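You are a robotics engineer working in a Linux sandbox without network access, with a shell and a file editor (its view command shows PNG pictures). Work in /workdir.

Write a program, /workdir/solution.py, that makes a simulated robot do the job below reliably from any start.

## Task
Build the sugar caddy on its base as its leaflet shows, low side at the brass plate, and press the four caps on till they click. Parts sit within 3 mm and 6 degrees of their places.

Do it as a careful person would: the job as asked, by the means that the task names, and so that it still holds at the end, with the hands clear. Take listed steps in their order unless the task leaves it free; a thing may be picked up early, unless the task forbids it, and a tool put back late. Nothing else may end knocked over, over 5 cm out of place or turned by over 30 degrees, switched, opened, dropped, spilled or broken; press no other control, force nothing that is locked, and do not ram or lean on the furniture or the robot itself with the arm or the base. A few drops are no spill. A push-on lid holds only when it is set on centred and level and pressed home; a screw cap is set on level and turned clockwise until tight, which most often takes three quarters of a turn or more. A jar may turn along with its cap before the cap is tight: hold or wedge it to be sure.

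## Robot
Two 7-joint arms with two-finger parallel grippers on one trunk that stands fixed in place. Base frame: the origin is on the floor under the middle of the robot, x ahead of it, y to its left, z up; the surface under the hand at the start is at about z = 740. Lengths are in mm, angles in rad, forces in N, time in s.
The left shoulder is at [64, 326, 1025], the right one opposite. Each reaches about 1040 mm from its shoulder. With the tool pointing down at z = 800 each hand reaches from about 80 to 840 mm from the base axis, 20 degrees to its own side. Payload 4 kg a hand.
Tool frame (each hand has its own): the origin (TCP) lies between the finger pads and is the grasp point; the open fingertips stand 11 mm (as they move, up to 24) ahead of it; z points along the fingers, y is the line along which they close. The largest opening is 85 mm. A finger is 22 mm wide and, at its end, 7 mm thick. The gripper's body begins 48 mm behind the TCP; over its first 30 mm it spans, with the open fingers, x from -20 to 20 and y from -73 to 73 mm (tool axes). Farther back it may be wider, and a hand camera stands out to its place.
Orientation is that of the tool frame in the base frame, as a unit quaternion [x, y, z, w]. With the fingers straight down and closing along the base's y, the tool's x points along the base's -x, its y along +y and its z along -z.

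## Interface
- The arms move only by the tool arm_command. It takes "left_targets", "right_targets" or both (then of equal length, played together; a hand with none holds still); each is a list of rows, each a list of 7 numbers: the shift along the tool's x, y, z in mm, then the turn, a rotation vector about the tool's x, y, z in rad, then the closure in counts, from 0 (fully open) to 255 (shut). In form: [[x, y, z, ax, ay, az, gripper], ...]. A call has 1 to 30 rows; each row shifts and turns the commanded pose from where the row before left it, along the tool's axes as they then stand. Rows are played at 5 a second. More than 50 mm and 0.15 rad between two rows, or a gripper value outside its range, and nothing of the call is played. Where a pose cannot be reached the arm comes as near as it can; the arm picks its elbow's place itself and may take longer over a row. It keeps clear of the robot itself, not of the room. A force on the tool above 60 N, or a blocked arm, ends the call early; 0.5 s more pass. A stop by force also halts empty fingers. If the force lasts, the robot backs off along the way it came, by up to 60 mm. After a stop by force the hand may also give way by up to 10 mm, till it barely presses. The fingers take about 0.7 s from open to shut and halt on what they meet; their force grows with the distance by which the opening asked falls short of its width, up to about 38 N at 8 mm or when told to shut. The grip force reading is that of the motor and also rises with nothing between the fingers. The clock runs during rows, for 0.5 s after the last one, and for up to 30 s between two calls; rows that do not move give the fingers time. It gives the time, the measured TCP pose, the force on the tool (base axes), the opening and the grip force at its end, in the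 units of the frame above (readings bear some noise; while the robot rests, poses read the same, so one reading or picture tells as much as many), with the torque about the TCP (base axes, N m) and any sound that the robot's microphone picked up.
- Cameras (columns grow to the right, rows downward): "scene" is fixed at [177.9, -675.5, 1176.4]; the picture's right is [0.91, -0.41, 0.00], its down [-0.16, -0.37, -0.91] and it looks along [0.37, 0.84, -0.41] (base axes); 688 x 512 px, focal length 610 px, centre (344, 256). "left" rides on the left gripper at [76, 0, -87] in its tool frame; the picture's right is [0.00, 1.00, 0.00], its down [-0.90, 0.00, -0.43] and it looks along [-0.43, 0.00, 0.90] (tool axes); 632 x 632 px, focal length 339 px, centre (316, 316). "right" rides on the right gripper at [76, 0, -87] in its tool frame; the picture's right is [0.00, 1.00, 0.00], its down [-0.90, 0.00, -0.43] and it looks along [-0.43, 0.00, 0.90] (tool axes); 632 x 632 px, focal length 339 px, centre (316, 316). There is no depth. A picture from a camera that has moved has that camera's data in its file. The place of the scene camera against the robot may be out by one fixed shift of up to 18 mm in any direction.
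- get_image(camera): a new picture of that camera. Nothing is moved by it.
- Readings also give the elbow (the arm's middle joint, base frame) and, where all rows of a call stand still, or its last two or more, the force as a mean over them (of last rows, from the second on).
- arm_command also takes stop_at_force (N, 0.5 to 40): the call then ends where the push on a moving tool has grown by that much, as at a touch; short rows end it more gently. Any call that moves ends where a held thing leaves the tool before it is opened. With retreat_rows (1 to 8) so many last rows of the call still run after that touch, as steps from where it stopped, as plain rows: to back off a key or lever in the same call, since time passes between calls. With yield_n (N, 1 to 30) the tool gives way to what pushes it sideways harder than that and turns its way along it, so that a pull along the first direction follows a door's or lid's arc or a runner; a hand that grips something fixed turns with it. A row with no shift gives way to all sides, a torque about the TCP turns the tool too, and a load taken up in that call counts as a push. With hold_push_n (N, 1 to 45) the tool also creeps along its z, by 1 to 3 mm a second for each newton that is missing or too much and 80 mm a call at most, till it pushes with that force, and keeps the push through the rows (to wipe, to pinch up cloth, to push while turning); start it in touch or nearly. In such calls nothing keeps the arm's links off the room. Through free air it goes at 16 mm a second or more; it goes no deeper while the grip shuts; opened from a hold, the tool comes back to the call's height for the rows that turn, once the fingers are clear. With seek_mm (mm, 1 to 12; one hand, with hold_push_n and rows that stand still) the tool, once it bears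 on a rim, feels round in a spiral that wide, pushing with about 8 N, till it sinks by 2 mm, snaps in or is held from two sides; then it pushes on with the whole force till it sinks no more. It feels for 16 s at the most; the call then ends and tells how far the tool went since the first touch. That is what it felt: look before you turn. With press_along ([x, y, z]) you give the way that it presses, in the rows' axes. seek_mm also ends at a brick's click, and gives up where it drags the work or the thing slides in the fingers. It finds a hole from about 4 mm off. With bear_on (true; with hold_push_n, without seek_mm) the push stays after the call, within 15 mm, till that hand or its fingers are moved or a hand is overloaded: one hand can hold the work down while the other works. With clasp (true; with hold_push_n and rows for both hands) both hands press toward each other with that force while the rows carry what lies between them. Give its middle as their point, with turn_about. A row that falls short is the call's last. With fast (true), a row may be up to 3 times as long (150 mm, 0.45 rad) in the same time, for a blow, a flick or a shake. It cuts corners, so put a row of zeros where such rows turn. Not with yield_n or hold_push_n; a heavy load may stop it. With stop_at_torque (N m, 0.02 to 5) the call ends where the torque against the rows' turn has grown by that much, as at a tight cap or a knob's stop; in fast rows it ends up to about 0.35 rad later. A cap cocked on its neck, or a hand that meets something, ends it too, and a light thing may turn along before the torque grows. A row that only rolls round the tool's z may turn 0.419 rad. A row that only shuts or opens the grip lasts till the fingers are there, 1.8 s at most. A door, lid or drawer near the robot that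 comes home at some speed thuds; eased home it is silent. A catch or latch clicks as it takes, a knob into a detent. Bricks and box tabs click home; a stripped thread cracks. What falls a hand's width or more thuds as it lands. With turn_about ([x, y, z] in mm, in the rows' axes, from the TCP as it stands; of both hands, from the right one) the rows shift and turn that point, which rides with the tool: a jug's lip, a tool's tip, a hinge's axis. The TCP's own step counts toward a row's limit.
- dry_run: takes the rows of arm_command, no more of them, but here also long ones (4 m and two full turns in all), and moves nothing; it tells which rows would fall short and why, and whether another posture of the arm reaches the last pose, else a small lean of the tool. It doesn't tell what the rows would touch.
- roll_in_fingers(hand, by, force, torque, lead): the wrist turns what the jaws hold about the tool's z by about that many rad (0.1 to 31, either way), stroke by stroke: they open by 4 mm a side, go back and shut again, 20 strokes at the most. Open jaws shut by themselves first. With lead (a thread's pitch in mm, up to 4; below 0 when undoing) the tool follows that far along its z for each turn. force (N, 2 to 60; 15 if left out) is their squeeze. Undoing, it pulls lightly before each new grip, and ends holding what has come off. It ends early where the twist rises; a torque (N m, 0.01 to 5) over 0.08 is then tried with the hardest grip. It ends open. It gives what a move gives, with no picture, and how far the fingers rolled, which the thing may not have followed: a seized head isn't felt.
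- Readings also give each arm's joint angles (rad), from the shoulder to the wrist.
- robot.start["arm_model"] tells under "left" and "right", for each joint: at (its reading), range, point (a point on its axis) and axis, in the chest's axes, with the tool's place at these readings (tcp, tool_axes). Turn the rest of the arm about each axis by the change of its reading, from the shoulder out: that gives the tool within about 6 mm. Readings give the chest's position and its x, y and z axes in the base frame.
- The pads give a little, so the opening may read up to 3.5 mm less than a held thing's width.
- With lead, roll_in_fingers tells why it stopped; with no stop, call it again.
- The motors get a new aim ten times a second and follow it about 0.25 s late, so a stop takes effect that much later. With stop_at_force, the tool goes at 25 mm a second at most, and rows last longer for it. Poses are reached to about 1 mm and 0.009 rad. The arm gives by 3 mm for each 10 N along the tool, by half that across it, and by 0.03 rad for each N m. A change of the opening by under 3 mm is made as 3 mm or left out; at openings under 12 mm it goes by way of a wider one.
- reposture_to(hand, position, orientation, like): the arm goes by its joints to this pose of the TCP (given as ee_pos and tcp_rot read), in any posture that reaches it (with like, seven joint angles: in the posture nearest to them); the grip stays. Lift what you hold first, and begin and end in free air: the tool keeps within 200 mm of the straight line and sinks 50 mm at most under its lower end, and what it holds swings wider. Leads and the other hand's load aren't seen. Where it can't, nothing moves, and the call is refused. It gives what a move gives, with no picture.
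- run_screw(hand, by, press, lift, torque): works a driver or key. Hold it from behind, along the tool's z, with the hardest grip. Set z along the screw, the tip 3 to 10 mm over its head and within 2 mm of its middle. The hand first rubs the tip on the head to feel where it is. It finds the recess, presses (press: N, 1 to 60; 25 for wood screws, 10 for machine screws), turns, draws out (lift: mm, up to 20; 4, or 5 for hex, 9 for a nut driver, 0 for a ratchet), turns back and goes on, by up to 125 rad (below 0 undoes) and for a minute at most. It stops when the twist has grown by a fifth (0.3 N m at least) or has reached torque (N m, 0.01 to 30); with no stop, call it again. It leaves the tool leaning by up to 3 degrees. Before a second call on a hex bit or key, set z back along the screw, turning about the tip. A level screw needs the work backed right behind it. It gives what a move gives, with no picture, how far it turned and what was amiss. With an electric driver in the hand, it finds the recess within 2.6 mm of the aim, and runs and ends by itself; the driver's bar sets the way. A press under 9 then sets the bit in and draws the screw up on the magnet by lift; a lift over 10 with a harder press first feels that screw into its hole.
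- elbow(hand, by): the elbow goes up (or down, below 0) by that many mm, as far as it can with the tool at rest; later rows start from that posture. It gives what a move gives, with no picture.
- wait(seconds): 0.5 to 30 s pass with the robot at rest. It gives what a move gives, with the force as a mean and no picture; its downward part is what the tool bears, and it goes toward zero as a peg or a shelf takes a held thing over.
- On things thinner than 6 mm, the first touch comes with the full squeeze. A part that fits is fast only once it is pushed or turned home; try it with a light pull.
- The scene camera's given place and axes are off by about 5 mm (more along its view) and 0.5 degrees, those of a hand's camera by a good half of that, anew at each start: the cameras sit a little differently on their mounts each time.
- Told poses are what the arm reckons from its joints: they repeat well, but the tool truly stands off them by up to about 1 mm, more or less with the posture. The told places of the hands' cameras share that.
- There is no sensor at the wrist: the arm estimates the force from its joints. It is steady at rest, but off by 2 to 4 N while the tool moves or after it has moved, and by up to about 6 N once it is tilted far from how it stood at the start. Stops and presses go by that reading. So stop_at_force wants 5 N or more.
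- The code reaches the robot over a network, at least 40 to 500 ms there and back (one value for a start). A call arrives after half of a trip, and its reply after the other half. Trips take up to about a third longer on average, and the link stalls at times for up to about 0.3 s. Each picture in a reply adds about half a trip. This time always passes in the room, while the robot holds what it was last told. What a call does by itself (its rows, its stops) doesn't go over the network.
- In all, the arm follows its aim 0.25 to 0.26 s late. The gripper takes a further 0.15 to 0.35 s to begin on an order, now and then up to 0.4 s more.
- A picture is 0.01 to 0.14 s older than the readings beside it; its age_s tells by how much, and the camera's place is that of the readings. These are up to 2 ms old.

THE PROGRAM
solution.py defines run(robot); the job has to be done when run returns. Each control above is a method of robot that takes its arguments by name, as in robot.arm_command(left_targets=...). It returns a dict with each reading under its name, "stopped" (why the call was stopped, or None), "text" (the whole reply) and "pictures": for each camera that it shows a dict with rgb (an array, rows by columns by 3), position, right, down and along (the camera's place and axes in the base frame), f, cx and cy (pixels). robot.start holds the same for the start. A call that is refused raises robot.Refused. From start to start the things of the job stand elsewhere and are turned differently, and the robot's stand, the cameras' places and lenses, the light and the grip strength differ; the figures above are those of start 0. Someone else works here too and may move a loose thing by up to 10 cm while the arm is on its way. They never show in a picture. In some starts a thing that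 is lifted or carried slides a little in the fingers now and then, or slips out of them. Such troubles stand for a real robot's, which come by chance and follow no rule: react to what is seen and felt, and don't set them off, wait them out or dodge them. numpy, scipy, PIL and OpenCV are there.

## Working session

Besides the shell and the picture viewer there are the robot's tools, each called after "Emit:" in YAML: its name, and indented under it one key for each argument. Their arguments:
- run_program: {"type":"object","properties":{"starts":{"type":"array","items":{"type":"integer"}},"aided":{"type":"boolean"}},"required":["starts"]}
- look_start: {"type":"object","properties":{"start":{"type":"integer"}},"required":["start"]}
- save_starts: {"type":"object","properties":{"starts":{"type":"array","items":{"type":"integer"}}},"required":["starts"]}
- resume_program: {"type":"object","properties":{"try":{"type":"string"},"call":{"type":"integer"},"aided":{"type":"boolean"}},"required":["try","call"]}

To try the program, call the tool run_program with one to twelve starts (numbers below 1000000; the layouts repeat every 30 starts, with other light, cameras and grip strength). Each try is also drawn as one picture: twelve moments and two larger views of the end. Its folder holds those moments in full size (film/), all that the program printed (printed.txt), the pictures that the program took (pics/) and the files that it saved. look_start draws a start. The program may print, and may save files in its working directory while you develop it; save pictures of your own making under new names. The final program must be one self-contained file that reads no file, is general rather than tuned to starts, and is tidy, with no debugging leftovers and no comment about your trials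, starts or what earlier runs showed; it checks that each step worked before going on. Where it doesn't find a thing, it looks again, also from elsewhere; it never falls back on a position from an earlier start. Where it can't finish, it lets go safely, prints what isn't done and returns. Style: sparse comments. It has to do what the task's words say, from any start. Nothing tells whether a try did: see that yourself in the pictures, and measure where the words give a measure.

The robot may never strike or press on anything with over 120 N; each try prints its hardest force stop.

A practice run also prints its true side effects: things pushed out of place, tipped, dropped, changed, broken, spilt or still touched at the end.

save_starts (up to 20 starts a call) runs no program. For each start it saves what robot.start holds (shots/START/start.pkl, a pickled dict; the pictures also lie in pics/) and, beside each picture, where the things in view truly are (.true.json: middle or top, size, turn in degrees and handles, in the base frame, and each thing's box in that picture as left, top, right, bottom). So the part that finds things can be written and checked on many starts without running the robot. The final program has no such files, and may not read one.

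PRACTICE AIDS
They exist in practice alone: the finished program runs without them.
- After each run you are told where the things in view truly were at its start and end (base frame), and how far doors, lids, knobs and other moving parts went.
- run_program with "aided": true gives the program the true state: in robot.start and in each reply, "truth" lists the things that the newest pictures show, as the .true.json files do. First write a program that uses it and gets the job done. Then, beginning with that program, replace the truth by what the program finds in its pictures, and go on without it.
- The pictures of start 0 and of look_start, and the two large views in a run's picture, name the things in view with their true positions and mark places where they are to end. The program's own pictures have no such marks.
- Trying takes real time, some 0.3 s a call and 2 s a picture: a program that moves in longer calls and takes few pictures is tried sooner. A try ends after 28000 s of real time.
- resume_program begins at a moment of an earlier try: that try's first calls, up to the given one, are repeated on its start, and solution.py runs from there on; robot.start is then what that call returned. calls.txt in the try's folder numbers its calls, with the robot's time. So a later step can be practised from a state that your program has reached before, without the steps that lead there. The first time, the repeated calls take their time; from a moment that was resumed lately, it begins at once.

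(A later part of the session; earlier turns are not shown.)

```bash
cd /workdir && cat src/50_hand.py; sed -n 1,206p src/40_view.py
```

```text
# ---------------------------------------------------------------- the hands

DOWN = pose(rot=(0, PI, 0))
MOUNT = pose((76.2, 0, -86.7), (0, -np.arcsin(0.43), 0)) @ shift(yaw=PI / 2)
WRIST, UPPER_ARM, FOREARM = 309.0, 421.0, 314.0
PILLARS = np.array([(-80, 0), (60, 330), (60, -330)])


class Setback(Exception):
    """A step that did not work out."""


class Rethink(Setback):
    """A plan that has to be changed, though nothing has moved."""


def tool_pose(p, heading, tilt=0.0):
    """Fingers down, the camera looking along the heading; tilt raises the camera's side."""
    return shift(*p, heading) @ pose(rot=(0, tilt, 0)) @ DOWN


def heading_of(T):
    return np.arctan2(-T[0, 1], T[1, 1])


def tilt_of(T):
    return -np.arcsin((shift(yaw=-heading_of(T)) @ T)[0, 2])


def camera_over(p, heading, tilt):
    """The tool pose that puts the camera at p."""
    T = tool_pose((0, 0, 0), heading, tilt)
    return shift(*(np.array(p) - apply(T, MOUNT[:3, 3]))) @ T


def tip_reach(opening):
    """How far the fingertips stand ahead of the TCP."""
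    return np.interp(opening, (0, 18, 30, 42, 55, 70, 85), (24, 23.8, 23.0, 21.7, 19.5, 16, 11))


def tips_on(p, heading, tilt):
    """The pose of shut fingers that bear on the point p."""
    return tool_pose(p, heading, tilt) @ shift(x=np.clip(70 * tilt, -9.5, 9.5), z=-tip_reach(0))


def gripper_blocks(opening):
    """Convex blocks, as corner points in the tool frame, that cover the fingers and the palm."""
    y, z = opening / 2, tip_reach(opening)
    knuckle = np.interp(opening, (0, 18, 50, 85), (-64, -70, -81, -93))
    outer = np.interp(opening, (0, 18, 50, 85), (63, 67, 73, 73))
    sides = [(11, [(y, z), (y + 7, z), (y + 13, z - 7), (y + 14, z - 40), (y, z - 40)]),
             (14, [(y + 14, z - 40), (y + 33, z - 45), (outer, knuckle), (outer - 20, knuckle - 8), (y, z - 50)]),
             (19.5, [(y + 1, z - 38), (y + 13, z - 38), (26, -85), (2, -85)])]
    blocks = [np.array([(x, s * a, b) for x in (-half, half) for a, b in ring])
              for half, ring in sides for s in (-1, 1)]
    return blocks + [np.array(list(itertools.product((-20, 20), (-24, 24), (-48, -90))), float)]


def between(A, B, turn=None, step=45.0, swing=0.14):
    """Poses from A (left out) to B, turning about the vertical by `turn` or else the short way."""
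    if turn is None:
        turn = wrap(heading_of(B) - heading_of(A))
    rest = untwist(inv(shift(yaw=turn) @ A) @ B)[3:]
    travel = B[:3, 3] - A[:3, 3]
    n = int(max(1, np.ceil(norm(travel) / step), np.ceil((abs(turn) + norm(rest)) / swing)))
    out = []
    for k in np.arange(1, n + 1) / n:
        T = shift(yaw=turn * k) @ A @ pose(rot=rest * k)
        T[:3, 3] = A[:3, 3] + travel * k
        out.append(T)
    return out


def at_height(T, z):
    return shift(z=z - T[2, 3]) @ T


class Hand:
    def __init__(self, robot, side):
        self.robot, self.side = robot, side
        self.sign = 1 if side == "left" else -1
        chest = np.array(robot.start["chest position"])
        self.shoulder = chest + robot.start["arm_model"][side]["point"][1]
        self.lens = np.eye(4)
        self.closure = 0
        self.load, self.width, self.hold, self.first_hold = None, 0.0, np.eye(4), np.eye(4)
        self.bias = np.zeros(3)
        self.heard = ""
        self.read(robot.start)

    def read(self, reply):
        turn = Rotation.from_quat(reply[self.side + "_tcp_rot"]).as_rotvec()
        self.T = pose(reply[self.side + "_ee_pos"] + self.bias, turn)
        self.opening = reply[self.side + "_opening"]
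        self.force = np.array(reply[self.side + "_force"])
        self.joints = reply[self.side + "_joint angles"]
        self.elbow = np.array(reply[self.side + "_elbow"])
        self.heard += str(reply.get("heard") or "")
        if self.load:
            self.load.T = self.T @ self.hold
        return reply

    def rows(self, path, start):
        steps = [untwist(inv(A) @ B) for A, B in zip([start] + path[:-1], path)]
        return [[*map(float, step), self.closure] for step in steps]

    def play(self, path, **options):
        """Plays a list of tool poses, taken as steps from the present reading."""
        rows = self.rows(path, self.T)
        for i in range(0, len(rows), 30):
            reply = self.read(self.robot.arm_command(**{self.side + "_targets": rows[i:i + 30]}, **options))
            if reply["stopped"]:
                break
        return reply

    def line(self, T, step=45.0, **options):
        return self.play(between(self.T, T, step=step), **options)

    def trim(self, point, move):
        """A small shift and turn about a point, in base axes.

        The arm skips steps under 1 mm or 0.009 rad, so it swings out and back along the axes concerned."""
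        T = pose(point + move[:3], move[3:]) @ shift(*-point) @ self.T
        step = np.sign(move) * (2.4, 2.4, 0, 0, 0, 0.02)
        self.play([pose(T[:3, 3] - k * step[:3], -k * step[3:]) @ shift(*-T[:3, 3]) @ T for k in (2, 1, 0)])

    def grip(self, opening):
        """Drives the fingers to an opening; 0 shuts them with the full force."""
        self.closure = int(round(np.clip(255 - 3 * opening, 0, 255)))
        return self.play([self.T] * 2)

    def hears(self, *words):
        return any(word in self.heard for word in words)

    def feels(self, width):
        return -4 < self.opening - width < 1 + 0.06 * width

    def take(self, part, hold, width):
        self.load, self.width, self.hold, self.first_hold = part, width, hold, hold
        part.T = self.T @ hold

    def posture(self, T):
        """With the elbow up: the wrist's distance, its bend and roll, and the forearm's bearing."""
        to_wrist = apply(T, (0, 0, -WRIST)) - self.shoulder
        d = norm(to_wrist)
        ahead = to_wrist / d
        up = np.array([0, 0, 1]) - ahead[2] * ahead
        a = np.arccos(np.clip((d * d + UPPER_ARM ** 2 - FOREARM ** 2) / (2 * d * UPPER_ARM), -1, 1))
        forearm = to_wrist - UPPER_ARM * (np.cos(a) * ahead + np.sin(a) * up / norm(up))
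        f = forearm @ T[:3, :3] / norm(forearm)
        return d, np.arccos(f[2]), -self.sign * np.arctan2(f[1], f[0]), np.arctan2(to_wrist[1], to_wrist[0])

    def strain(self, T):
        """0 for an easy pose, about 1 for a doubtful one, 10 and more out of reach."""
        d, bend, roll, _ = self.posture(T)
        near = norm(T[:2, 3] - np.linspace(0, WRIST, 4)[:, None, None] * T[:2, 2] - PILLARS).min()
        excess = ((d - 660) / 50, (330 - d) / 50, (bend - 1.75) / 0.2, (abs(roll) - 2.4) / 0.6, (190 - near) / 40)
        return sum(max(0, v) ** 2 for v in excess) + 10 * (d > 728)

    def turns_to(self, T, start, roll, bearing):
        """The turns about the vertical that lead to T, the one that suits the wrist first."""
        _, _, new_roll, new_bearing = self.posture(T)
        wanted = -self.sign * (new_roll - roll) + wrap(new_bearing - bearing)
        short = wrap(heading_of(T) - heading_of(start))
        return sorted((short, short - np.copysign(2 * PI, short)), key=lambda turn: abs(turn - wanted))

    def turns(self, T):
        forearm = apply(self.T, (0, 0, -WRIST)) - self.elbow
        return self.turns_to(T, self.T, self.joints[6], np.arctan2(forearm[1], forearm[0]))

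    def reaches(self, path):
        """Asks the robot whether it could follow the path from where it is."""
        path = path[::-1][::len(path) // 30 + 1][::-1]
        try:
            return "every row is in reach" in self.robot.dry_run(
                **{self.side + "_targets": self.rows(path, self.T)})["text"]
        except self.robot.Refused:
            return False

    def reposture(self, T):
        """Goes to T by the joints, with the elbow upright if that can be done."""
        goal = dict(position=T[:3, 3].tolist(), orientation=Rotation.from_matrix(T[:3, :3]).as_quat().tolist())
        for like in (dict(like=[-0.6 * self.sign, 0.2, 0, 1.6, 0, 1.3, 0]), {}):
            with contextlib.suppress(self.robot.Refused):
                return self.read(self.robot.reposture_to(hand=self.side, **goal, **like))
        raise Setback(f"the {self.side} arm finds no way aside")

    def look(self):
        picture = self.robot.get_image(camera=self.side)["pictures"][self.side]
        view = self.view(picture)
        self.bias += view.tool[:3, 3] - self.T[:3, 3]
        self.T = view.tool
        if self.load:
            self.load.T = self.T @ self.hold
        return view

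    def view(self, picture):
        axes = np.array([picture["right"], picture["down"], picture["along"]]).T
        told = pose(picture["position"], Rotation.from_matrix(axes).as_rotvec())
        view = View(picture, told @ self.lens)
        view.told, view.tool, view.hand = told, told @ inv(MOUNT), self
        mask = np.zeros(view.blocked.shape, np.uint8)
        for block in gripper_blocks(self.opening):
            block = block.copy()
            block[:, 2] = np.maximum(block[:, 2], -85)
            uv = view.project(apply(view.tool, block))
            cv2.fillConvexPoly(mask, cv2.convexHull(uv.round().astype(np.int32)), 1)
        view.blocked = cv2.dilate(mask, np.ones((7, 7), np.uint8)) > 0
        return view


# ---------------------------------------------------------------- pictures and edge fitting

class Body:
    def __init__(self, name, shape, T=None):
        self.name, self.shape, self.T = name, shape, T
        self.place = None
        self.checked = self.clicked = self.for_tall_post = self.fallen = False


def gaps(X, bodies, limit):
    """Each point's distance from the nearest of the bodies, up to the limit."""
    least = np.full(len(X), float(limit))
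    for body in bodies:
        q = apply(inv(body.T), X)
        near = np.flatnonzero(((q > body.shape.low - limit) & (q < body.shape.high + limit)).all(1))
        if len(near):
            least[near] = np.minimum(least[near], body.shape.distance(q[near]))
    return least


class View:
    """One picture with its camera pose; `blocked` marks the pixels that the gripper covers."""

    def __init__(self, picture, T, blocked=None):
        self.T, self.f = T, picture["f"]
        self.centre = np.array([picture["cx"], picture["cy"]]) - 0.5
        self.rgb = picture["rgb"]
        self.smooth = cv2.GaussianBlur(self.rgb.astype(np.float32), (0, 0), 0.7)
        self.size = np.array(self.rgb.shape[1::-1])
        self.blocked = np.zeros(self.rgb.shape[:2], bool) if blocked is None else blocked
        self.masks = None

    def project(self, X):
        q = apply(inv(self.T), X)
        return q[..., :2] / np.maximum(q[..., 2:], 1e-3) * self.f + self.centre

    def on_plane(self, uv, z):
        ray = np.concatenate([(uv - self.centre) / self.f, np.ones_like(uv[..., :1])], -1) @ self.T[:3, :3].T
        return self.T[:3, 3] + ray * (z - self.T[2, 3]) / ray[..., 2:]

    def shows(self, uv, margin=3):
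        ok = ((uv > margin) & (uv < self.size - 1 - margin)).all(-1)
        i = np.where(ok[..., None], uv, 0).round().astype(int)
        return ok & ~self.blocked[i[..., 1], i[..., 0]]

    def read(self, uv, image=None):
        image = self.smooth if image is None else image
        flat = np.clip(uv, -10, 2000).reshape(-1, 2).astype(np.float32)
        n = len(flat)
        grid = np.concatenate([flat, np.zeros((-n % 512 + 512, 2), np.float32)]).reshape(-1, 512, 2)
        out = cv2.remap(image, grid, None, cv2.INTER_LINEAR, borderMode=cv2.BORDER_REPLICATE)
        return out.reshape(-1, *image.shape[2:])[:n].reshape(uv.shape[:-1] + image.shape[2:])

    def clear(self, X, scene):
        """Which points are in the picture and not hidden by a body of the scene."""
        ok = self.shows(self.project(X))
        for body in scene:
            back, i = inv(body.T), np.flatnonzero(ok)
            ok[i] = ~body.shape.hides(apply(back, self.T[:3, 3]), apply(back, X[i]))
        return ok

    def edges(self, bodies, scene):
        """The visible edge samples of the bodies: points, pixels, image normals."""
        found = []
        for body in bodies:
            X, d, out = body.shape.outline(apply(inv(body.T), self.T[:3, 3]))
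            R = body.T[:3, :3]
            found.append((apply(body.T, X), d @ R.T, out @ R.T))
        X, d, out = (np.vstack(v) for v in zip(*found))
        ok = self.clear(X + 0.45 * out, list(bodies) + [b for b in scene if b not in bodies])
        X, d = X[ok], d[ok]
        uv = self.project(X)
        along = self.project(X + 0.5 * d) - uv
        ok = norm(along) > 0.15 * self.f * 0.5 / norm(X - self.T[:3, 3])
        along = along[ok] / norm(along[ok])[:, None]
        return X[ok], uv[ok], along[:, ::-1] * (-1, 1)

    def profiles(self, uv, normal, reach):
        """Edge strength along each normal, every half pixel, and the brightness there."""
        s = np.arange(-2 * reach - 1, 2 * reach + 2) * 0.5
        along = normal[:, ::-1] * (1, -1)
        line = uv[:, None] + s[:, None] * normal[:, None]
        colour = sum(self.read(line + k * along[:, None]) for k in (-1.5, 0, 1.5)) / 3
        slope = norm(colour[:, 2:] - colour[:, :-2])
        return slope * self.shows(line[:, 1:-1], 1), colour[:, 1:-1].mean(-1)

    def jacobian(self, X, normal, pivot):
        """Pixels along the normal for each unit of twist in the pivot's frame."""
        q = apply(inv(self.T), X)
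        g = np.c_[normal, -(normal * q[:, :2]).sum(1) / q[:, 2]] * (self.f / q[:, 2:])
        g = g @ self.T[:3, :3].T @ pivot[:3, :3]
        return np.c_[g, np.cross(apply(inv(pivot), X), g)]


class Fit:
    def __init__(self, move, support, count, info):
        self.move, self.support, self.count, self.info = move, support, count, info


def edge_weight(slope, light):
    c = slope / (light + 25)
    return c * c / (c * c + 0.035 ** 2)


def move_bodies(bodies, M):
    for body in bodies:
        body.T = twist(untwist(M @ body.T))


def search_edges(views, bodies, scene, pivot, sigma):
    """The twist within about 2.5 sigma that lays the most edge samples on picture edges."""
    rows, reach = [], 24
    for view in views:
        X, uv, normal = view.edges(bodies, scene)
        pick = slice(None, None, 1 + len(X) * len(views) // 500)
        slope, light = view.profiles(uv[pick], normal[pick], reach)
        ridge = slope >= ndimage.maximum_filter1d(slope, 3, axis=1)
        rows.append((view.jacobian(X[pick], normal[pick], pivot), edge_weight(slope, light) * ridge))
    J, score = (np.vstack(v) for v in zip(*rows))
    if len(J) < 8:
        return np.zeros(6)
    rng, index = np.random.default_rng(0), np.arange(len(J))
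    best, spread = np.zeros((1, 6)), np.array(sigma, float)
    widest = np.sqrt(((J * spread) ** 2).sum(1).mean())
    for level in range(6):
        blur = max(0.8, 0.3 * widest * 0.55 ** level)
        k = np.arange(-int(6 * blur), int(6 * blur) + 1) * 0.5
        soft = ndimage.grey_dilation(np.log(score + 1e-3), structure=-0.5 * (k[None] / blur) ** 2, mode="nearest")
        soft = np.exp(soft)
        trial = np.repeat(best, 2400 // len(best), 0)
        trial = np.vstack([best, trial + rng.normal(size=trial.shape) * spread])
        at = (2 * (trial @ J.T + reach)).round().clip(0, 4 * reach).astype(int)
        value = soft[index, at].mean(1) - 0.004 * ((trial / sigma) ** 2).sum(1)
        best = trial[np.argsort(-value)[:40 if level < 3 else 8]]
        spread = spread * 0.45
    return best[0]


def fit_edges(views, bodies, scene, pivot, sigma, search=True):
    """Moves the bodies as one onto the pictures' edges; sigma is the prior in the pivot's axes."""
    sigma = np.array(sigma, float)
    total = search_edges(views, bodies, scene, pivot, sigma) if search else np.zeros(6)
    move_bodies(bodies, pivot @ twist(total) @ inv(pivot))
    support, count, info = 0.0, 0, np.zeros((6, 6))
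    for widths in ((2.0, 1.5, 1.2), (1.2, 1.0, 0.8), (0.8, 0.7, 0.7)):
        rows = []
        for view in views:
            X, uv, normal = view.edges(bodies, scene)
            slope, light = view.profiles(uv, normal, 5)
            a, b, c = slope[:, :-2], slope[:, 1:-1], slope[:, 2:]
            at = np.arange(-9, 10) * 0.5 + 0.25 * (c - a) / np.maximum(2 * b - a - c, 1e-6)
            weight = edge_weight(b, light[:, 1:-1]) * ((b > a) & (b >= c) & (a > 0) & (c > 0))
            rows.append((view.jacobian(X, normal, pivot @ twist(total)), at.clip(-9, 9), weight,
                         uncrowded(uv, normal)))
        J, at, weight, alone = (np.concatenate(v) for v in zip(*rows))
        if len(J) < 8:
            break
        step, index = np.zeros(6), np.arange(len(J))
        for width in widths * 2:
            miss = at - (J @ step)[:, None]
            vote = weight / (1 + (miss / width) ** 2) ** 2
            k = vote.argmax(1)
            w = vote[index, k] * alone
            info = J.T @ (J * w[:, None])
            step = np.linalg.solve(info + np.diag(sigma ** -2), J.T @ (w * at[index, k]) - total / sigma ** 2)
        near = (weight * (abs(miss) < 1.3)).max(1)
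        support, count = float((near * alone).sum() / alone.sum()), len(J)
        before, total = twist(total), untwist(twist(total) @ twist(step))
        move_bodies(bodies, pivot @ twist(total) @ inv(before) @ inv(pivot))
    return Fit(total, support, count, info)


def fit_lengthwise(view, board, scene, slack, rise=0.6):
    """Slides a board that is seen edge-on along its length, onto its end and its notches."""
    X, uv, normal = view.edges([board], scene)
    x, y, z = apply(inv(board.T), X).T
    across, reach = (abs(y) < THICK / 3) & (z > 20), 45
    if not across.any():
        return
    x, J = x[across], view.jacobian(X[across], normal[across], board.T)[:, [0, 2]]
    slope, light = view.profiles(uv[across], normal[across], reach)
    score = slope / (slope + 0.15 * (light + 25))
    for i in np.flatnonzero(abs(x) > board.shape.high[0] - 1):
        # The end is the first edge on the way out.
        outward = score[i, ::1 if J[i, 0] * x[i] > 0 else -1]
        outward[6:] = 2 * (outward[6:] - np.maximum.accumulate(outward)[:-6])
        outward[:6] = 0
    trial = np.array(list(itertools.product(np.arange(-2.5, 2.5, 0.02), np.arange(-2, 2.1, 0.25))))
    at = 2 * (trial * (slack, rise) @ J.T + reach)
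    value = sum(np.interp(a, np.arange(len(s)), s) for a, s in zip(at.T, score)) - 0.15 * (trial ** 2).sum(1)
    along, up = trial[value.argmax()] * (slack, rise)
    note("lengthwise", along, up, value.max())  # DEV
    board.T = board.T @ shift(along, 0, up)


def uncrowded(uv, normal):
    """A low weight for samples with another edge of the model running close beside them."""
    weight = np.ones(len(uv))
    if len(uv) > 1:
        i, j = cKDTree(uv).query_pairs(4.5, output_type="ndarray").T
        gap = abs(((uv[i] - uv[j]) * normal[i]).sum(1))
        close = (gap > 0.4) & (gap < 3.2) & (abs((normal[i] * normal[j]).sum(1)) > 0.8)
        weight[i[close]] = weight[j[close]] = 0.1
    return weight
```

```bash
cd /workdir && sed -n '/p187 c803/,/p200 c880/p' runs/052_start337/log.txt | cut -c1-260 | head -40; sed -n '816,819p' runs/052_start337/calls.txt | cut -c1-400; echo; grep -B8 -A12 "SETBACK" runs/052_start382/log.txt | cut -c1-150
```

```text
p187 c803 EVENT 1173.20 snap None 0.00 0.00 [673.60 177.90 851.30] [329.30 -540.10 1060.40]
p187 c803 pressed snap [-6.00 2.50 28.70] [2.84 -1.09 0.40]
p188 c806 placed cap 0.00 0.37 45 [-0.24 -0.37 -0.72 | 0.1 -0.1 0.0]
p188 c806 placed cap 32.00 0.84 60 [-0.67 -0.23 -0.52 | 0.2 -0.3 0.0]
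p188 c812 pull left -1.75 1.39 -0.60 [662.53 126.41 831.80]
p189 c813 see [0.52 0.38 -0.13]
p189 c817 EVENT 1203.80 None stopped in row 7 (right hand): the force on the tool changed by as much as was asked; the commanded pose now l 41.70 0.00 [672.20 179.10 852.80] [663.30 125.20 831.50]
p189 c818 EVENT 1207.40 None stopped in row 12 (right hand): the arm was blocked; the commanded pose is now the measured one 41.70 0.00 [671.90 179.00 852.60] [669.60 125.10 831.50]
p189 c818 held [-1.30 -3.30 1.30] [6.88 -0.38 -0.26]
p189 c822 SETBACK the cap did not come off 
p189 c830 reposture right True [-0.09 0.09 0.63]
p195 c852 base again 0.81
p195 c855 reposture right True [0.35 0.15 1.18]
p199 c865 caddy 0.89 2229 [-0.26 -1.50 -0.01 | 1.2 -0.8 -1.0]
p199 c865 caddy 0.89 2406 [0.47 -0.30 0.32 | 0.8 -0.4 0.0]
p199 c865 caddy 0.88 2826 [0.23 -0.45 0.36 | 0.6 -0.1 -0.1]
p199 c865 caddy 0.88 2647 [0.03 0.14 0.02 | 0.5 -0.4 -0.6]
p199 c865 placed cap 0.00 0.42 240 [-1.18 0.40 1.64 | -0.4 -0.7 0.0]
p199 c865 placed cap 32.00 0.86 240 [-0.17 -0.16 -0.01 | 0.2 -1.2 0.1]
p199 c871 pull left -1.75 0.89 -0.60 [657.87 115.54 831.11]
p200 c872 see [0.56 0.46 -0.02]
p200 c876 EVENT 1305.20 None stopped in row 7 (right hand): the force on the tool changed by as much as was asked; the commanded pose now l 42.30 0.00 [672.00 178.60 851.00] [658.80 114.50 831.60]
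p200 c877 held [-8.20 -9.40 42.20] [5.34 0.27 0.02]
p200 c880 pulling [673.83 179.11 853.93] [5.70 -0.40 -1.80] 29.70
816 1201.6 s arm_command
817 1203.8 s arm_command
818 1207.4 s arm_command
819 1208.3 s arm_command

p114 c457 placed cap 0.00 0.95 60 [0.34 0.50 1.11 | -0.3 0.5 0.0]
p114 c457 placed cap 32.00 0.22 60 [-0.32 -0.59 -1.72 | 0.6 -0.3 0.0]
p114 c457 ===== cap left 0.39 [310.43 -280.95 740.00] [-118.00 78.00 84.00] -0.00
p115 c461 see 0.96 [-2.53 -0.01 0.45 | 0.0 0.0 -0.0]
p115 c461 face 0.93 0.51
p116 c463 see 0.97 [0.22 -0.04 0.12 | -0.0 0.0 -0.0]
p116 c463 face 0.89 0.51
p116 c466 gripped cap 0.00 [-0.40 1.00 0.20] [0.58 0.45 -0.63 | -0.0 -4.0 4.0]
p116 c466 SETBACK the cap is not between the fingers 
p119 c482 reposture left True [-0.20 0.09 0.52]
p122 c492 base again 0.81
p122 c492 found cap 0.96 [246.93 -277.72 740.00] -0.00
p122 c492 ===== cap left 0.03 [246.93 -277.72 740.00] [-118.00 78.00 84.00] -0.00
p122 c495 reposture right True [-0.10 0.07 0.62]
p123 c499 see 0.97 [-1.46 0.45 0.39 | 0.0 -0.0 -0.0]
p123 c499 face 0.92 0.47
p124 c501 see 0.95 [-0.00 0.04 -0.02 | 0.0 -0.0 0.0]
p124 c501 face 0.89 0.48
p124 c504 gripped cap 30.00 [0.30 1.90 4.10] [-0.50 0.23 -0.77 | -4.7 4.2 1.7]
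p125 c505 load 0 0.95 40 [-0.23 -0.10 -0.13 | -0.1 0.5 -0.0]
p126 c509 caddy 0.94 1414 [-0.05 0.52 0.80 | -4.7 2.8 1.3]
```

Emit:
run_program:
  starts: [390,394,396,398,400,411,413,416,419,123459,777781,904533]

```text
start 390: the program ran to its end; ended at 895 s after 617 calls; force stops 0; side effects: none; picture: runs/053_start390/film.png
truly, at the start (base frame, mm): caddy base middle [500.0, 128.0, 750.0], turned -90.0 degrees; short post middle [333.0, 384.0, 776.0], turned 105.0 degrees; short post middle [339.0, -2.0, 776.0], turned 170.0 degrees; tall post middle [639.0, 220.0, 792.0], turned 18.0 degrees; tall post middle [326.0, 97.0, 792.0], turned -170.0 degrees; low front board middle [505.0, 512.0, 775.0], turned 0.0 degrees; tall back board middle [505.0, 416.0, 791.0], turned 0.0 degrees; long divider middle [505.0, 464.0, 777.0], turned 0.0 degrees; long divider middle [505.0, 368.0, 777.0], turned 0.0 degrees; sloped end board middle [560.0, -68.0, 790.0], turned 0.0 degrees; sloped end board middle [560.0, -164.0, 790.0], turned 0.0 degrees; sloped divider middle [560.0, -116.0, 791.0], turned 0.0 degrees; sloped divider middle [560.0, -212.0, 791.0], turned 0.0 degrees; brass post cap middle [391.0, -121.0, 747.0], turned -102.0 degrees; brass post cap middle [364.0, -247.0, 747.0], turned -174.0 degrees; brass post cap middle [410.0, -62.0, 747.0], turned -23.0 degrees
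truly, at the end (base frame, mm): caddy base middle [500.0, 127.0, 750.0], turned -90.0 degrees; short post middle [423.0, 10.0, 784.0], turned 0.0 degrees; short post middle [422.0, 245.0, 784.0], turned -90.0 degrees; tall post middle [579.0, 9.0, 800.0], turned 90.0 degrees; tall post middle [578.0, 246.0, 800.0], turned -180.0 degrees; low front board middle [423.0, 128.0, 783.0], turned -90.0 degrees; tall back board middle [579.0, 127.0, 799.0], turned -90.0 degrees; long divider middle [475.0, 127.0, 785.0], turned -90.0 degrees; long divider middle [527.0, 127.0, 785.0], turned 90.0 degrees; sloped end board middle [500.0, 246.0, 798.0], turned 0.0 degrees; sloped end board middle [500.0, 9.0, 798.0], turned 0.0 degrees; sloped divider middle [501.0, 167.0, 799.0], turned 0.0 degrees; sloped divider middle [500.0, 88.0, 799.0], turned 0.0 degrees; brass post cap middle [422.0, 245.0, 819.0], turned 77.0 degrees; brass post cap middle [423.0, 10.0, 819.0], turned -144.0 degrees; brass post cap middle [579.0, 9.0, 851.0], turned 128.0 degrees
Setback: the sloped divider slipped out of the fingers

start 394: the program ran to its end; ended at 966 s after 580 calls; force stops 0; side effects: none; picture: runs/053_start394/film.png
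truly, at the start (base frame, mm): caddy base middle [487.0, 98.0, 750.0], turned -86.0 degrees; short post middle [324.0, 159.0, 776.0], turned 162.0 degrees; short post middle [294.0, 4.0, 776.0], turned -115.0 degrees; tall post middle [383.0, -101.0, 792.0], turned 75.0 degrees; tall post middle [344.0, -343.0, 792.0], turned 111.0 degrees; low front board middle [455.0, 412.0, 775.0], turned 0.0 degrees; tall back board middle [455.0, 316.0, 791.0], turned 0.0 degrees; long divider middle [455.0, 364.0, 777.0], turned 0.0 degrees; long divider middle [455.0, 268.0, 777.0], turned 0.0 degrees; sloped end board middle [510.0, -168.0, 790.0], turned 0.0 degrees; sloped end board middle [510.0, -264.0, 790.0], turned 0.0 degrees; sloped divider middle [510.0, -216.0, 791.0], turned 0.0 degrees; sloped divider middle [510.0, -312.0, 791.0], turned 0.0 degrees; brass post cap middle [286.0, -82.0, 747.0], turned 5.0 degrees; brass post cap middle [288.0, -254.0, 747.0], turned -85.0 degrees; brass post cap middle [456.0, -94.0, 747.0], turned -59.0 degrees
truly, at the end (base frame, mm): caddy base middle [487.0, 98.0, 750.0], turned -86.0 degrees; short post middle [419.0, -26.0, 784.0], turned 4.0 degrees; short post middle [400.0, 209.0, 784.0], turned -86.0 degrees; tall post middle [574.0, -14.0, 800.0], turned 94.0 degrees; tall post middle [556.0, 221.0, 800.0], turned -175.0 degrees; low front board middle [409.0, 92.0, 783.0], turned -86.0 degrees; tall back board middle [566.0, 104.0, 799.0], turned -86.0 degrees; long divider middle [462.0, 96.0, 785.0], turned -86.0 degrees; long divider middle [514.0, 100.0, 785.0], turned -86.0 degrees; sloped end board middle [497.0, -20.0, 798.0], turned 4.0 degrees; sloped end board middle [479.0, 216.0, 798.0], turned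 4.0 degrees; sloped divider middle [491.0, 59.0, 799.0], turned 5.0 degrees; sloped divider middle [485.0, 137.0, 799.0], turned 5.0 degrees; brass post cap middle [400.0, 209.0, 819.0], turned -131.0 degrees; brass post cap middle [419.0, -26.0, 819.0], turned -77.0 degrees; brass post cap middle [574.0, -14.0, 851.0], turned 35.0 degrees
Setback: the cap slipped out of the fingers

start 396: the program ran to its end; ended at 894 s after 679 calls; force stops 0; side effects: none; picture: runs/053_start396/film.png
truly, at the start (base frame, mm): caddy base middle [505.0, -12.0, 750.0], turned -91.0 degrees; short post middle [497.0, -210.0, 776.0], turned 7.0 degrees; short post middle [288.0, 211.0, 776.0], turned -127.0 degrees; tall post middle [309.0, 74.0, 792.0], turned 157.0 degrees; tall post middle [418.0, -193.0, 792.0], turned 140.0 degrees; low front board middle [455.0, 312.0, 775.0], turned 0.0 degrees; tall back board middle [455.0, 216.0, 791.0], turned 0.0 degrees; long divider middle [455.0, 264.0, 777.0], turned 0.0 degrees; long divider middle [455.0, 168.0, 777.0], turned 0.0 degrees; sloped end board middle [510.0, -268.0, 790.0], turned 0.0 degrees; sloped end board middle [510.0, -364.0, 790.0], turned 0.0 degrees; sloped divider middle [510.0, -316.0, 791.0], turned 0.0 degrees; sloped divider middle [510.0, -412.0, 791.0], turned 0.0 degrees; brass post cap middle [291.0, -187.0, 747.0], turned -24.0 degrees; brass post cap middle [272.0, -253.0, 747.0], turned -153.0 degrees; brass post cap middle [364.0, -250.0, 747.0], turned -86.0 degrees
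truly, at the end (base frame, mm): caddy base middle [505.0, -13.0, 750.0], turned -91.0 degrees; short post middle [430.0, 107.0, 784.0], turned -91.0 degrees; short post middle [424.0, -129.0, 784.0], turned -1.0 degrees; tall post middle [580.0, -133.0, 800.0], turned 89.0 degrees; tall post middle [586.0, 103.0, 800.0], turned 179.0 degrees; low front board middle [427.0, -11.0, 783.0], turned -91.0 degrees; tall back board middle [583.0, -14.0, 799.0], turned 89.0 degrees; long divider middle [480.0, -13.0, 785.0], turned 89.0 degrees; long divider middle [532.0, -14.0, 785.0], turned -91.0 degrees; sloped end board middle [502.0, -131.0, 798.0], turned -1.0 degrees; sloped end board middle [508.0, 105.0, 798.0], turned -1.0 degrees; sloped divider middle [505.0, -52.0, 799.0], turned -1.0 degrees; sloped divider middle [507.0, 26.0, 799.0], turned -1.0 degrees; brass post cap middle [430.0, 107.0, 819.0], turned 155.0 degrees; brass post cap middle [424.0, -129.0, 819.0], turned -154.0 degrees; brass post cap middle [586.0, 103.0, 851.0], turned 94.0 degrees
Setback: the long divider caught on an edge and tipped in the fingers
Setback: the long divider cannot be put down
Setback: the long divider caught on an edge and tipped in the fingers

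start 398: the program ran to its end; ended at 911 s after 613 calls; force stops 0; side effects: none; picture: runs/053_start398/film.png
truly, at the start (base frame, mm): caddy base middle [493.0, 74.0, 750.0], turned -83.0 degrees; short post middle [277.0, 140.0, 776.0], turned 157.0 degrees; short post middle [265.0, -126.0, 776.0], turned -130.0 degrees; tall post middle [337.0, -29.0, 792.0], turned -152.0 degrees; tall post middle [287.0, 309.0, 792.0], turned 155.0 degrees; low front board middle [455.0, 462.0, 775.0], turned 0.0 degrees; tall back board middle [455.0, 366.0, 791.0], turned 0.0 degrees; long divider middle [455.0, 414.0, 777.0], turned 0.0 degrees; long divider middle [455.0, 318.0, 777.0], turned 0.0 degrees; sloped end board middle [510.0, -118.0, 790.0], turned 0.0 degrees; sloped end board middle [510.0, -214.0, 790.0], turned 0.0 degrees; sloped divider middle [510.0, -166.0, 791.0], turned 0.0 degrees; sloped divider middle [510.0, -262.0, 791.0], turned 0.0 degrees; brass post cap middle [328.0, -330.0, 747.0], turned -90.0 degrees; brass post cap middle [360.0, -186.0, 747.0], turned -120.0 degrees; brass post cap middle [319.0, -125.0, 747.0], turned -11.0 degrees
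truly, at the end (base frame, mm): caddy base middle [493.0, 74.0, 750.0], turned -83.0 degrees; short post middle [430.0, -52.0, 784.0], turned 6.0 degrees; short post middle [402.0, 182.0, 784.0], turned -83.0 degrees; tall post middle [585.0, -34.0, 800.0], turned 97.0 degrees; tall post middle [557.0, 201.0, 800.0], turned -173.0 degrees; low front board middle [416.0, 66.0, 783.0], turned -83.0 degrees; tall back board middle [571.0, 83.0, 799.0], turned -83.0 degrees; long divider middle [468.0, 72.0, 785.0], turned -83.0 degrees; long divider middle [520.0, 78.0, 785.0], turned -83.0 degrees; sloped end board middle [508.0, -43.0, 798.0], turned 6.0 degrees; sloped end board middle [480.0, 192.0, 798.0], turned 7.0 degrees; sloped divider middle [498.0, 36.0, 799.0], turned 7.0 degrees; sloped divider middle [490.0, 113.0, 799.0], turned 7.0 degrees; brass post cap middle [402.0, 182.0, 819.0], turned -128.0 degrees; brass post cap middle [430.0, -52.0, 819.0], turned -54.0 degrees; brass post cap middle [557.0, 201.0, 851.0], turned 67.0 degrees

start 400: the program ran to its end; ended at 1152 s after 693 calls; force stops 0; side effects: none; picture: runs/053_start400/film.png
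truly, at the start (base frame, mm): caddy base middle [620.0, 21.0, 750.0], turned -87.0 degrees; short post middle [414.0, 146.0, 776.0], turned 155.0 degrees; short post middle [444.0, 92.0, 776.0], turned 39.0 degrees; tall post middle [386.0, 254.0, 792.0], turned -6.0 degrees; tall post middle [691.0, -161.0, 792.0], turned -109.0 degrees; low front board middle [555.0, 362.0, 775.0], turned 0.0 degrees; tall back board middle [555.0, 266.0, 791.0], turned 0.0 degrees; long divider middle [555.0, 314.0, 777.0], turned 0.0 degrees; long divider middle [555.0, 218.0, 777.0], turned 0.0 degrees; sloped end board middle [610.0, -218.0, 790.0], turned 0.0 degrees; sloped end board middle [610.0, -314.0, 790.0], turned 0.0 degrees; sloped divider middle [610.0, -266.0, 791.0], turned 0.0 degrees; sloped divider middle [610.0, -362.0, 791.0], turned 0.0 degrees; brass post cap middle [406.0, -39.0, 747.0], turned 5.0 degrees; brass post cap middle [453.0, -250.0, 747.0], turned -117.0 degrees; brass post cap middle [385.0, -152.0, 747.0], turned 109.0 degrees
truly, at the end (base frame, mm): caddy base middle [620.0, 21.0, 750.0], turned -87.0 degrees; short post middle [536.0, 135.0, 784.0], turned -86.0 degrees; short post middle [548.0, -101.0, 784.0], turned 3.0 degrees; tall post middle [704.0, -93.0, 800.0], turned 93.0 degrees; tall post middle [692.0, 143.0, 800.0], turned -177.0 degrees; low front board middle [543.0, 17.0, 783.0], turned -87.0 degrees; tall back board middle [698.0, 25.0, 799.0], turned -87.0 degrees; long divider middle [595.0, 20.0, 785.0], turned -87.0 degrees; long divider middle [647.0, 22.0, 785.0], turned -87.0 degrees; sloped end board middle [627.0, -97.0, 798.0], turned 3.0 degrees; sloped end board middle [614.0, 139.0, 798.0], turned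 3.0 degrees; sloped divider middle [623.0, -18.0, 799.0], turned 3.0 degrees; sloped divider middle [619.0, 60.0, 799.0], turned 3.0 degrees; brass post cap middle [536.0, 135.0, 819.0], turned -171.0 degrees; brass post cap middle [548.0, -101.0, 819.0], turned 7.0 degrees; brass post cap middle [704.0, -93.0, 851.0], turned 163.0 degrees

start 411: the program ran to its end; ended at 1138 s after 698 calls; force stops 0; side effects: none; picture: runs/053_start411/film.png
truly, at the start (base frame, mm): caddy base middle [509.0, 86.0, 750.0], turned -99.0 degrees; short post middle [528.0, 280.0, 776.0], turned 91.0 degrees; short post middle [280.0, 28.0, 776.0], turned 157.0 degrees; tall post middle [277.0, 101.0, 792.0], turned 166.0 degrees; tall post middle [288.0, 166.0, 792.0], turned 132.0 degrees; low front board middle [455.0, 462.0, 775.0], turned 0.0 degrees; tall back board middle [455.0, 366.0, 791.0], turned 0.0 degrees; long divider middle [455.0, 414.0, 777.0], turned 0.0 degrees; long divider middle [455.0, 318.0, 777.0], turned 0.0 degrees; sloped end board middle [510.0, -118.0, 790.0], turned 0.0 degrees; sloped end board middle [510.0, -214.0, 790.0], turned 0.0 degrees; sloped divider middle [510.0, -166.0, 791.0], turned 0.0 degrees; sloped divider middle [510.0, -262.0, 791.0], turned 0.0 degrees; brass post cap middle [312.0, -84.0, 747.0], turned 155.0 degrees; brass post cap middle [382.0, -169.0, 747.0], turned -148.0 degrees; brass post cap middle [382.0, -106.0, 747.0], turned -153.0 degrees
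truly, at the end (base frame, mm): caddy base middle [509.0, 85.0, 750.0], turned -99.0 degrees; short post middle [414.0, -19.0, 784.0], turned -9.0 degrees; short post middle [451.0, 215.0, 784.0], turned -99.0 degrees; tall post middle [606.0, 190.0, 800.0], turned 171.0 degrees; tall post middle [568.0, -44.0, 800.0], turned 81.0 degrees; low front board middle [433.0, 98.0, 783.0], turned -99.0 degrees; tall back board middle [587.0, 73.0, 799.0], turned -99.0 degrees; long divider middle [485.0, 89.0, 785.0], turned -99.0 degrees; long divider middle [536.0, 81.0, 785.0], turned 81.0 degrees; sloped end board middle [529.0, 202.0, 798.0], turned -9.0 degrees; sloped end board middle [491.0, -32.0, 798.0], turned -9.0 degrees; sloped divider middle [504.0, 47.0, 799.0], turned -9.0 degrees; sloped divider middle [516.0, 124.0, 799.0], turned -9.0 degrees; brass post cap middle [451.0, 215.0, 819.0], turned -34.0 degrees; brass post cap middle [414.0, -19.0, 819.0], turned 23.0 degrees; brass post cap middle [568.0, -44.0, 851.0], turned -68.0 degrees

start 413: the program ran to its end; ended at 829 s after 580 calls; force stops 0; side effects: none; picture: runs/053_start413/film.png
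truly, at the start (base frame, mm): caddy base middle [587.0, 87.0, 750.0], turned -92.0 degrees; short post middle [373.0, 157.0, 776.0], turned 134.0 degrees; short post middle [407.0, -81.0, 776.0], turned -85.0 degrees; tall post middle [390.0, 366.0, 792.0], turned -20.0 degrees; tall post middle [391.0, 247.0, 792.0], turned 78.0 degrees; low front board middle [555.0, 462.0, 775.0], turned 0.0 degrees; tall back board middle [555.0, 366.0, 791.0], turned 0.0 degrees; long divider middle [555.0, 414.0, 777.0], turned 0.0 degrees; long divider middle [555.0, 318.0, 777.0], turned 0.0 degrees; sloped end board middle [610.0, -118.0, 790.0], turned 0.0 degrees; sloped end board middle [610.0, -214.0, 790.0], turned 0.0 degrees; sloped divider middle [610.0, -166.0, 791.0], turned 0.0 degrees; sloped divider middle [610.0, -262.0, 791.0], turned 0.0 degrees; brass post cap middle [374.0, -166.0, 747.0], turned 84.0 degrees; brass post cap middle [445.0, -253.0, 747.0], turned -82.0 degrees; brass post cap middle [509.0, -213.0, 747.0], turned -8.0 degrees
truly, at the end (base frame, mm): caddy base middle [587.0, 87.0, 750.0], turned -92.0 degrees; short post middle [513.0, 207.0, 784.0], turned -92.0 degrees; short post middle [506.0, -28.0, 784.0], turned -2.0 degrees; tall post middle [669.0, 203.0, 800.0], turned 178.0 degrees; tall post middle [662.0, -33.0, 800.0], turned 88.0 degrees; low front board middle [510.0, 90.0, 783.0], turned -92.0 degrees; tall back board middle [666.0, 85.0, 799.0], turned -92.0 degrees; long divider middle [562.0, 87.0, 785.0], turned -92.0 degrees; long divider middle [614.0, 86.0, 785.0], turned -92.0 degrees; sloped end board middle [591.0, 205.0, 798.0], turned -2.0 degrees; sloped end board middle [584.0, -31.0, 798.0], turned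 -2.0 degrees; sloped divider middle [587.0, 48.0, 799.0], turned -2.0 degrees; sloped divider middle [589.0, 126.0, 799.0], turned -2.0 degrees; brass post cap middle [513.0, 207.0, 819.0], turned -98.0 degrees; brass post cap middle [506.0, -28.0, 819.0], turned 37.0 degrees; brass post cap middle [669.0, 203.0, 851.0], turned 50.0 degrees

start 416: the program ran to its end; ended at 994 s after 562 calls; force stops 0; side effects: none; picture: runs/053_start416/film.png
truly, at the start (base frame, mm): caddy base middle [459.0, -13.0, 750.0], turned -95.0 degrees; short post middle [405.0, -204.0, 776.0], turned -33.0 degrees; short post middle [264.0, -87.0, 776.0], turned 120.0 degrees; tall post middle [272.0, 170.0, 792.0], turned 81.0 degrees; tall post middle [251.0, 21.0, 792.0], turned -108.0 degrees; low front board middle [455.0, 312.0, 775.0], turned 0.0 degrees; tall back board middle [455.0, 216.0, 791.0], turned 0.0 degrees; long divider middle [455.0, 264.0, 777.0], turned 0.0 degrees; long divider middle [455.0, 168.0, 777.0], turned 0.0 degrees; sloped end board middle [510.0, -268.0, 790.0], turned 0.0 degrees; sloped end board middle [510.0, -364.0, 790.0], turned 0.0 degrees; sloped divider middle [510.0, -316.0, 791.0], turned 0.0 degrees; sloped divider middle [510.0, -412.0, 791.0], turned 0.0 degrees; brass post cap middle [277.0, -175.0, 747.0], turned -43.0 degrees; brass post cap middle [282.0, -361.0, 747.0], turned 17.0 degrees; brass post cap middle [284.0, -283.0, 747.0], turned 107.0 degrees
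truly, at the end (base frame, mm): caddy base middle [459.0, -13.0, 750.0], turned -95.0 degrees; short post middle [393.0, 112.0, 784.0], turned -95.0 degrees; short post middle [370.0, -123.0, 784.0], turned -5.0 degrees; tall post middle [526.0, -138.0, 800.0], turned 85.0 degrees; tall post middle [548.0, 97.0, 800.0], turned 175.0 degrees; low front board middle [382.0, -6.0, 783.0], turned -96.0 degrees; tall back board middle [537.0, -20.0, 799.0], turned 85.0 degrees; long divider middle [434.0, -11.0, 785.0], turned 85.0 degrees; long divider middle [485.0, -16.0, 785.0], turned 85.0 degrees; sloped end board middle [448.0, -131.0, 798.0], turned -5.0 degrees; sloped end board middle [470.0, 105.0, 798.0], turned -5.0 degrees; sloped divider middle [455.0, -52.0, 799.0], turned -5.0 degrees; sloped divider middle [463.0, 26.0, 799.0], turned -5.0 degrees; brass post cap middle [393.0, 112.0, 819.0], turned 131.0 degrees; brass post cap middle [370.0, -123.0, 819.0], turned 71.0 degrees; brass post cap middle [548.0, 97.0, 851.0], turned -80.0 degrees

start 419: the program ran to its end; ended at 931 s after 685 calls; force stops 0; side effects: none; picture: runs/053_start419/film.png
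truly, at the start (base frame, mm): caddy base middle [421.0, 34.0, 750.0], turned -92.0 degrees; short post middle [271.0, 110.0, 776.0], turned 101.0 degrees; short post middle [330.0, -247.0, 776.0], turned 30.0 degrees; tall post middle [221.0, 252.0, 792.0], turned 15.0 degrees; tall post middle [269.0, 172.0, 792.0], turned 157.0 degrees; low front board middle [405.0, 362.0, 775.0], turned 0.0 degrees; tall back board middle [405.0, 266.0, 791.0], turned 0.0 degrees; long divider middle [405.0, 314.0, 777.0], turned 0.0 degrees; long divider middle [405.0, 218.0, 777.0], turned 0.0 degrees; sloped end board middle [460.0, -218.0, 790.0], turned 0.0 degrees; sloped end board middle [460.0, -314.0, 790.0], turned 0.0 degrees; sloped divider middle [460.0, -266.0, 791.0], turned 0.0 degrees; sloped divider middle [460.0, -362.0, 791.0], turned 0.0 degrees; brass post cap middle [241.0, -320.0, 747.0], turned 97.0 degrees; brass post cap middle [326.0, -439.0, 747.0], turned -172.0 degrees; brass post cap middle [271.0, -217.0, 747.0], turned 75.0 degrees
truly, at the end (base frame, mm): caddy base middle [421.0, 34.0, 750.0], turned -92.0 degrees; short post middle [348.0, 155.0, 784.0], turned -92.0 degrees; short post middle [339.0, -81.0, 784.0], turned -2.0 degrees; tall post middle [495.0, -86.0, 800.0], turned 88.0 degrees; tall post middle [503.0, 150.0, 800.0], turned 178.0 degrees; low front board middle [343.0, 38.0, 783.0], turned -92.0 degrees; tall back board middle [500.0, 32.0, 799.0], turned 88.0 degrees; long divider middle [396.0, 36.0, 785.0], turned -92.0 degrees; long divider middle [448.0, 34.0, 785.0], turned 88.0 degrees; sloped end board middle [426.0, 153.0, 798.0], turned -2.0 degrees; sloped end board middle [418.0, -84.0, 798.0], turned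 -2.0 degrees; sloped divider middle [424.0, 74.0, 799.0], turned -2.0 degrees; sloped divider middle [420.0, -4.0, 799.0], turned -2.0 degrees; brass post cap middle [348.0, 155.0, 819.0], turned 125.0 degrees; brass post cap middle [339.0, -81.0, 819.0], turned -54.0 degrees; brass post cap middle [495.0, -86.0, 851.0], turned -166.0 degrees

start 123459: the program ran to its end; ended at 899 s after 667 calls; force stops 0; side effects: none; picture: runs/053_start123459/film.png
truly, at the start (base frame, mm): caddy base middle [484.0, 98.0, 750.0], turned -86.0 degrees; short post middle [290.0, 259.0, 776.0], turned 9.0 degrees; short post middle [301.0, 122.0, 776.0], turned 110.0 degrees; tall post middle [273.0, -110.0, 792.0], turned -82.0 degrees; tall post middle [329.0, 48.0, 792.0], turned 137.0 degrees; low front board middle [455.0, 412.0, 775.0], turned 0.0 degrees; tall back board middle [455.0, 316.0, 791.0], turned 0.0 degrees; long divider middle [455.0, 364.0, 777.0], turned 0.0 degrees; long divider middle [455.0, 268.0, 777.0], turned 0.0 degrees; sloped end board middle [510.0, -168.0, 790.0], turned 0.0 degrees; sloped end board middle [510.0, -264.0, 790.0], turned 0.0 degrees; sloped divider middle [510.0, -216.0, 791.0], turned 0.0 degrees; sloped divider middle [510.0, -312.0, 791.0], turned 0.0 degrees; brass post cap middle [350.0, -177.0, 747.0], turned -1.0 degrees; brass post cap middle [386.0, -102.0, 747.0], turned -155.0 degrees; brass post cap middle [294.0, -244.0, 747.0], turned 141.0 degrees
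truly, at the end (base frame, mm): caddy base middle [485.0, 98.0, 750.0], turned -86.0 degrees; short post middle [416.0, -26.0, 784.0], turned 4.0 degrees; short post middle [398.0, 210.0, 784.0], turned -86.0 degrees; tall post middle [554.0, 222.0, 800.0], turned -176.0 degrees; tall post middle [571.0, -14.0, 800.0], turned 94.0 degrees; low front board middle [407.0, 93.0, 783.0], turned -86.0 degrees; tall back board middle [563.0, 104.0, 799.0], turned -86.0 degrees; long divider middle [460.0, 96.0, 785.0], turned -86.0 degrees; long divider middle [511.0, 100.0, 785.0], turned 94.0 degrees; sloped end board middle [494.0, -20.0, 798.0], turned 4.0 degrees; sloped end board middle [476.0, 216.0, 798.0], turned 4.0 degrees; sloped divider middle [483.0, 137.0, 799.0], turned 4.0 degrees; sloped divider middle [488.0, 59.0, 799.0], turned 4.0 degrees; brass post cap middle [398.0, 210.0, 819.0], turned -177.0 degrees; brass post cap middle [416.0, -26.0, 819.0], turned -1.0 degrees; brass post cap middle [554.0, 222.0, 851.0], turned 20.0 degrees

start 777781: the program ran to its end; ended at 1103 s after 807 calls; force stops 0; side effects: none; picture: runs/053_start777781/film.png
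truly, at the start (base frame, mm): caddy base middle [454.0, 172.0, 750.0], turned -90.0 degrees; short post middle [254.0, -84.0, 776.0], turned -76.0 degrees; short post middle [250.0, 249.0, 776.0], turned -151.0 degrees; tall post middle [261.0, 320.0, 792.0], turned -176.0 degrees; tall post middle [240.0, 127.0, 792.0], turned -82.0 degrees; low front board middle [405.0, 512.0, 775.0], turned 0.0 degrees; tall back board middle [405.0, 416.0, 791.0], turned 0.0 degrees; long divider middle [405.0, 464.0, 777.0], turned 0.0 degrees; long divider middle [405.0, 368.0, 777.0], turned 0.0 degrees; sloped end board middle [460.0, -68.0, 790.0], turned 0.0 degrees; sloped end board middle [460.0, -164.0, 790.0], turned 0.0 degrees; sloped divider middle [460.0, -116.0, 791.0], turned 0.0 degrees; sloped divider middle [460.0, -212.0, 791.0], turned 0.0 degrees; brass post cap middle [302.0, 90.0, 747.0], turned 19.0 degrees; brass post cap middle [319.0, -232.0, 747.0], turned 37.0 degrees; brass post cap middle [269.0, 22.0, 747.0], turned 120.0 degrees
truly, at the end (base frame, mm): caddy base middle [454.0, 172.0, 750.0], turned -90.0 degrees; short post middle [377.0, 291.0, 784.0], turned -90.0 degrees; short post middle [376.0, 54.0, 784.0], turned -1.0 degrees; tall post middle [532.0, 54.0, 800.0], turned 90.0 degrees; tall post middle [533.0, 290.0, 800.0], turned 180.0 degrees; low front board middle [376.0, 173.0, 783.0], turned 90.0 degrees; tall back board middle [533.0, 172.0, 799.0], turned -90.0 degrees; long divider middle [480.0, 172.0, 785.0], turned 90.0 degrees; long divider middle [428.0, 172.0, 785.0], turned 90.0 degrees; sloped end board middle [454.0, 54.0, 798.0], turned 0.0 degrees; sloped end board middle [454.0, 291.0, 798.0], turned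 0.0 degrees; sloped divider middle [454.0, 133.0, 799.0], turned 0.0 degrees; sloped divider middle [455.0, 212.0, 799.0], turned 0.0 degrees; brass post cap middle [377.0, 291.0, 819.0], turned -163.0 degrees; brass post cap middle [376.0, 54.0, 819.0], turned -143.0 degrees; brass post cap middle [532.0, 54.0, 851.0], turned -148.0 degrees
Setback: the end board is out of reach
Setback: the sloped divider is out of reach
Setback: the sloped divider is out of reach

start 904533: the program ran to its end; ended at 1081 s after 886 calls; force stops 0; side effects: none; picture: runs/053_start904533/film.png
truly, at the start (base frame, mm): caddy base middle [604.0, 86.0, 750.0], turned -85.0 degrees; short post middle [480.0, -154.0, 776.0], turned 60.0 degrees; short post middle [392.0, -273.0, 776.0], turned -29.0 degrees; tall post middle [397.0, 244.0, 792.0], turned 46.0 degrees; tall post middle [357.0, -58.0, 792.0], turned 105.0 degrees; low front board middle [555.0, 412.0, 775.0], turned 0.0 degrees; tall back board middle [555.0, 316.0, 791.0], turned 0.0 degrees; long divider middle [555.0, 364.0, 777.0], turned 0.0 degrees; long divider middle [555.0, 268.0, 777.0], turned 0.0 degrees; sloped end board middle [610.0, -168.0, 790.0], turned 0.0 degrees; sloped end board middle [610.0, -264.0, 790.0], turned 0.0 degrees; sloped divider middle [610.0, -216.0, 791.0], turned 0.0 degrees; sloped divider middle [610.0, -312.0, 791.0], turned 0.0 degrees; brass post cap middle [413.0, -160.0, 747.0], turned 172.0 degrees; brass post cap middle [452.0, -266.0, 747.0], turned 92.0 degrees; brass post cap middle [553.0, -125.0, 747.0], turned -40.0 degrees
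truly, at the end (base frame, mm): caddy base middle [604.0, 86.0, 750.0], turned -85.0 degrees; short post middle [515.0, 196.0, 784.0], turned -84.0 degrees; short post middle [537.0, -38.0, 784.0], turned 5.0 degrees; tall post middle [670.0, 212.0, 800.0], turned -175.0 degrees; tall post middle [693.0, -24.0, 800.0], turned 95.0 degrees; low front board middle [526.0, 79.0, 783.0], turned -85.0 degrees; tall back board middle [682.0, 94.0, 799.0], turned -85.0 degrees; long divider middle [630.0, 89.0, 785.0], turned -85.0 degrees; long divider middle [578.0, 84.0, 785.0], turned -85.0 degrees; sloped end board middle [592.0, 204.0, 798.0], turned 6.0 degrees; sloped end board middle [615.0, -31.0, 798.0], turned 5.0 degrees; sloped divider middle [608.0, 48.0, 799.0], turned 6.0 degrees; sloped divider middle [600.0, 125.0, 799.0], turned 6.0 degrees; brass post cap middle [537.0, -38.0, 819.0], turned -93.0 degrees; brass post cap middle [515.0, 196.0, 819.0], turned 165.0 degrees; brass post cap middle [670.0, 212.0, 851.0], turned -129.0 degrees
Setback: the long divider slipped out of the fingers
Setback: a long divider was not found
```

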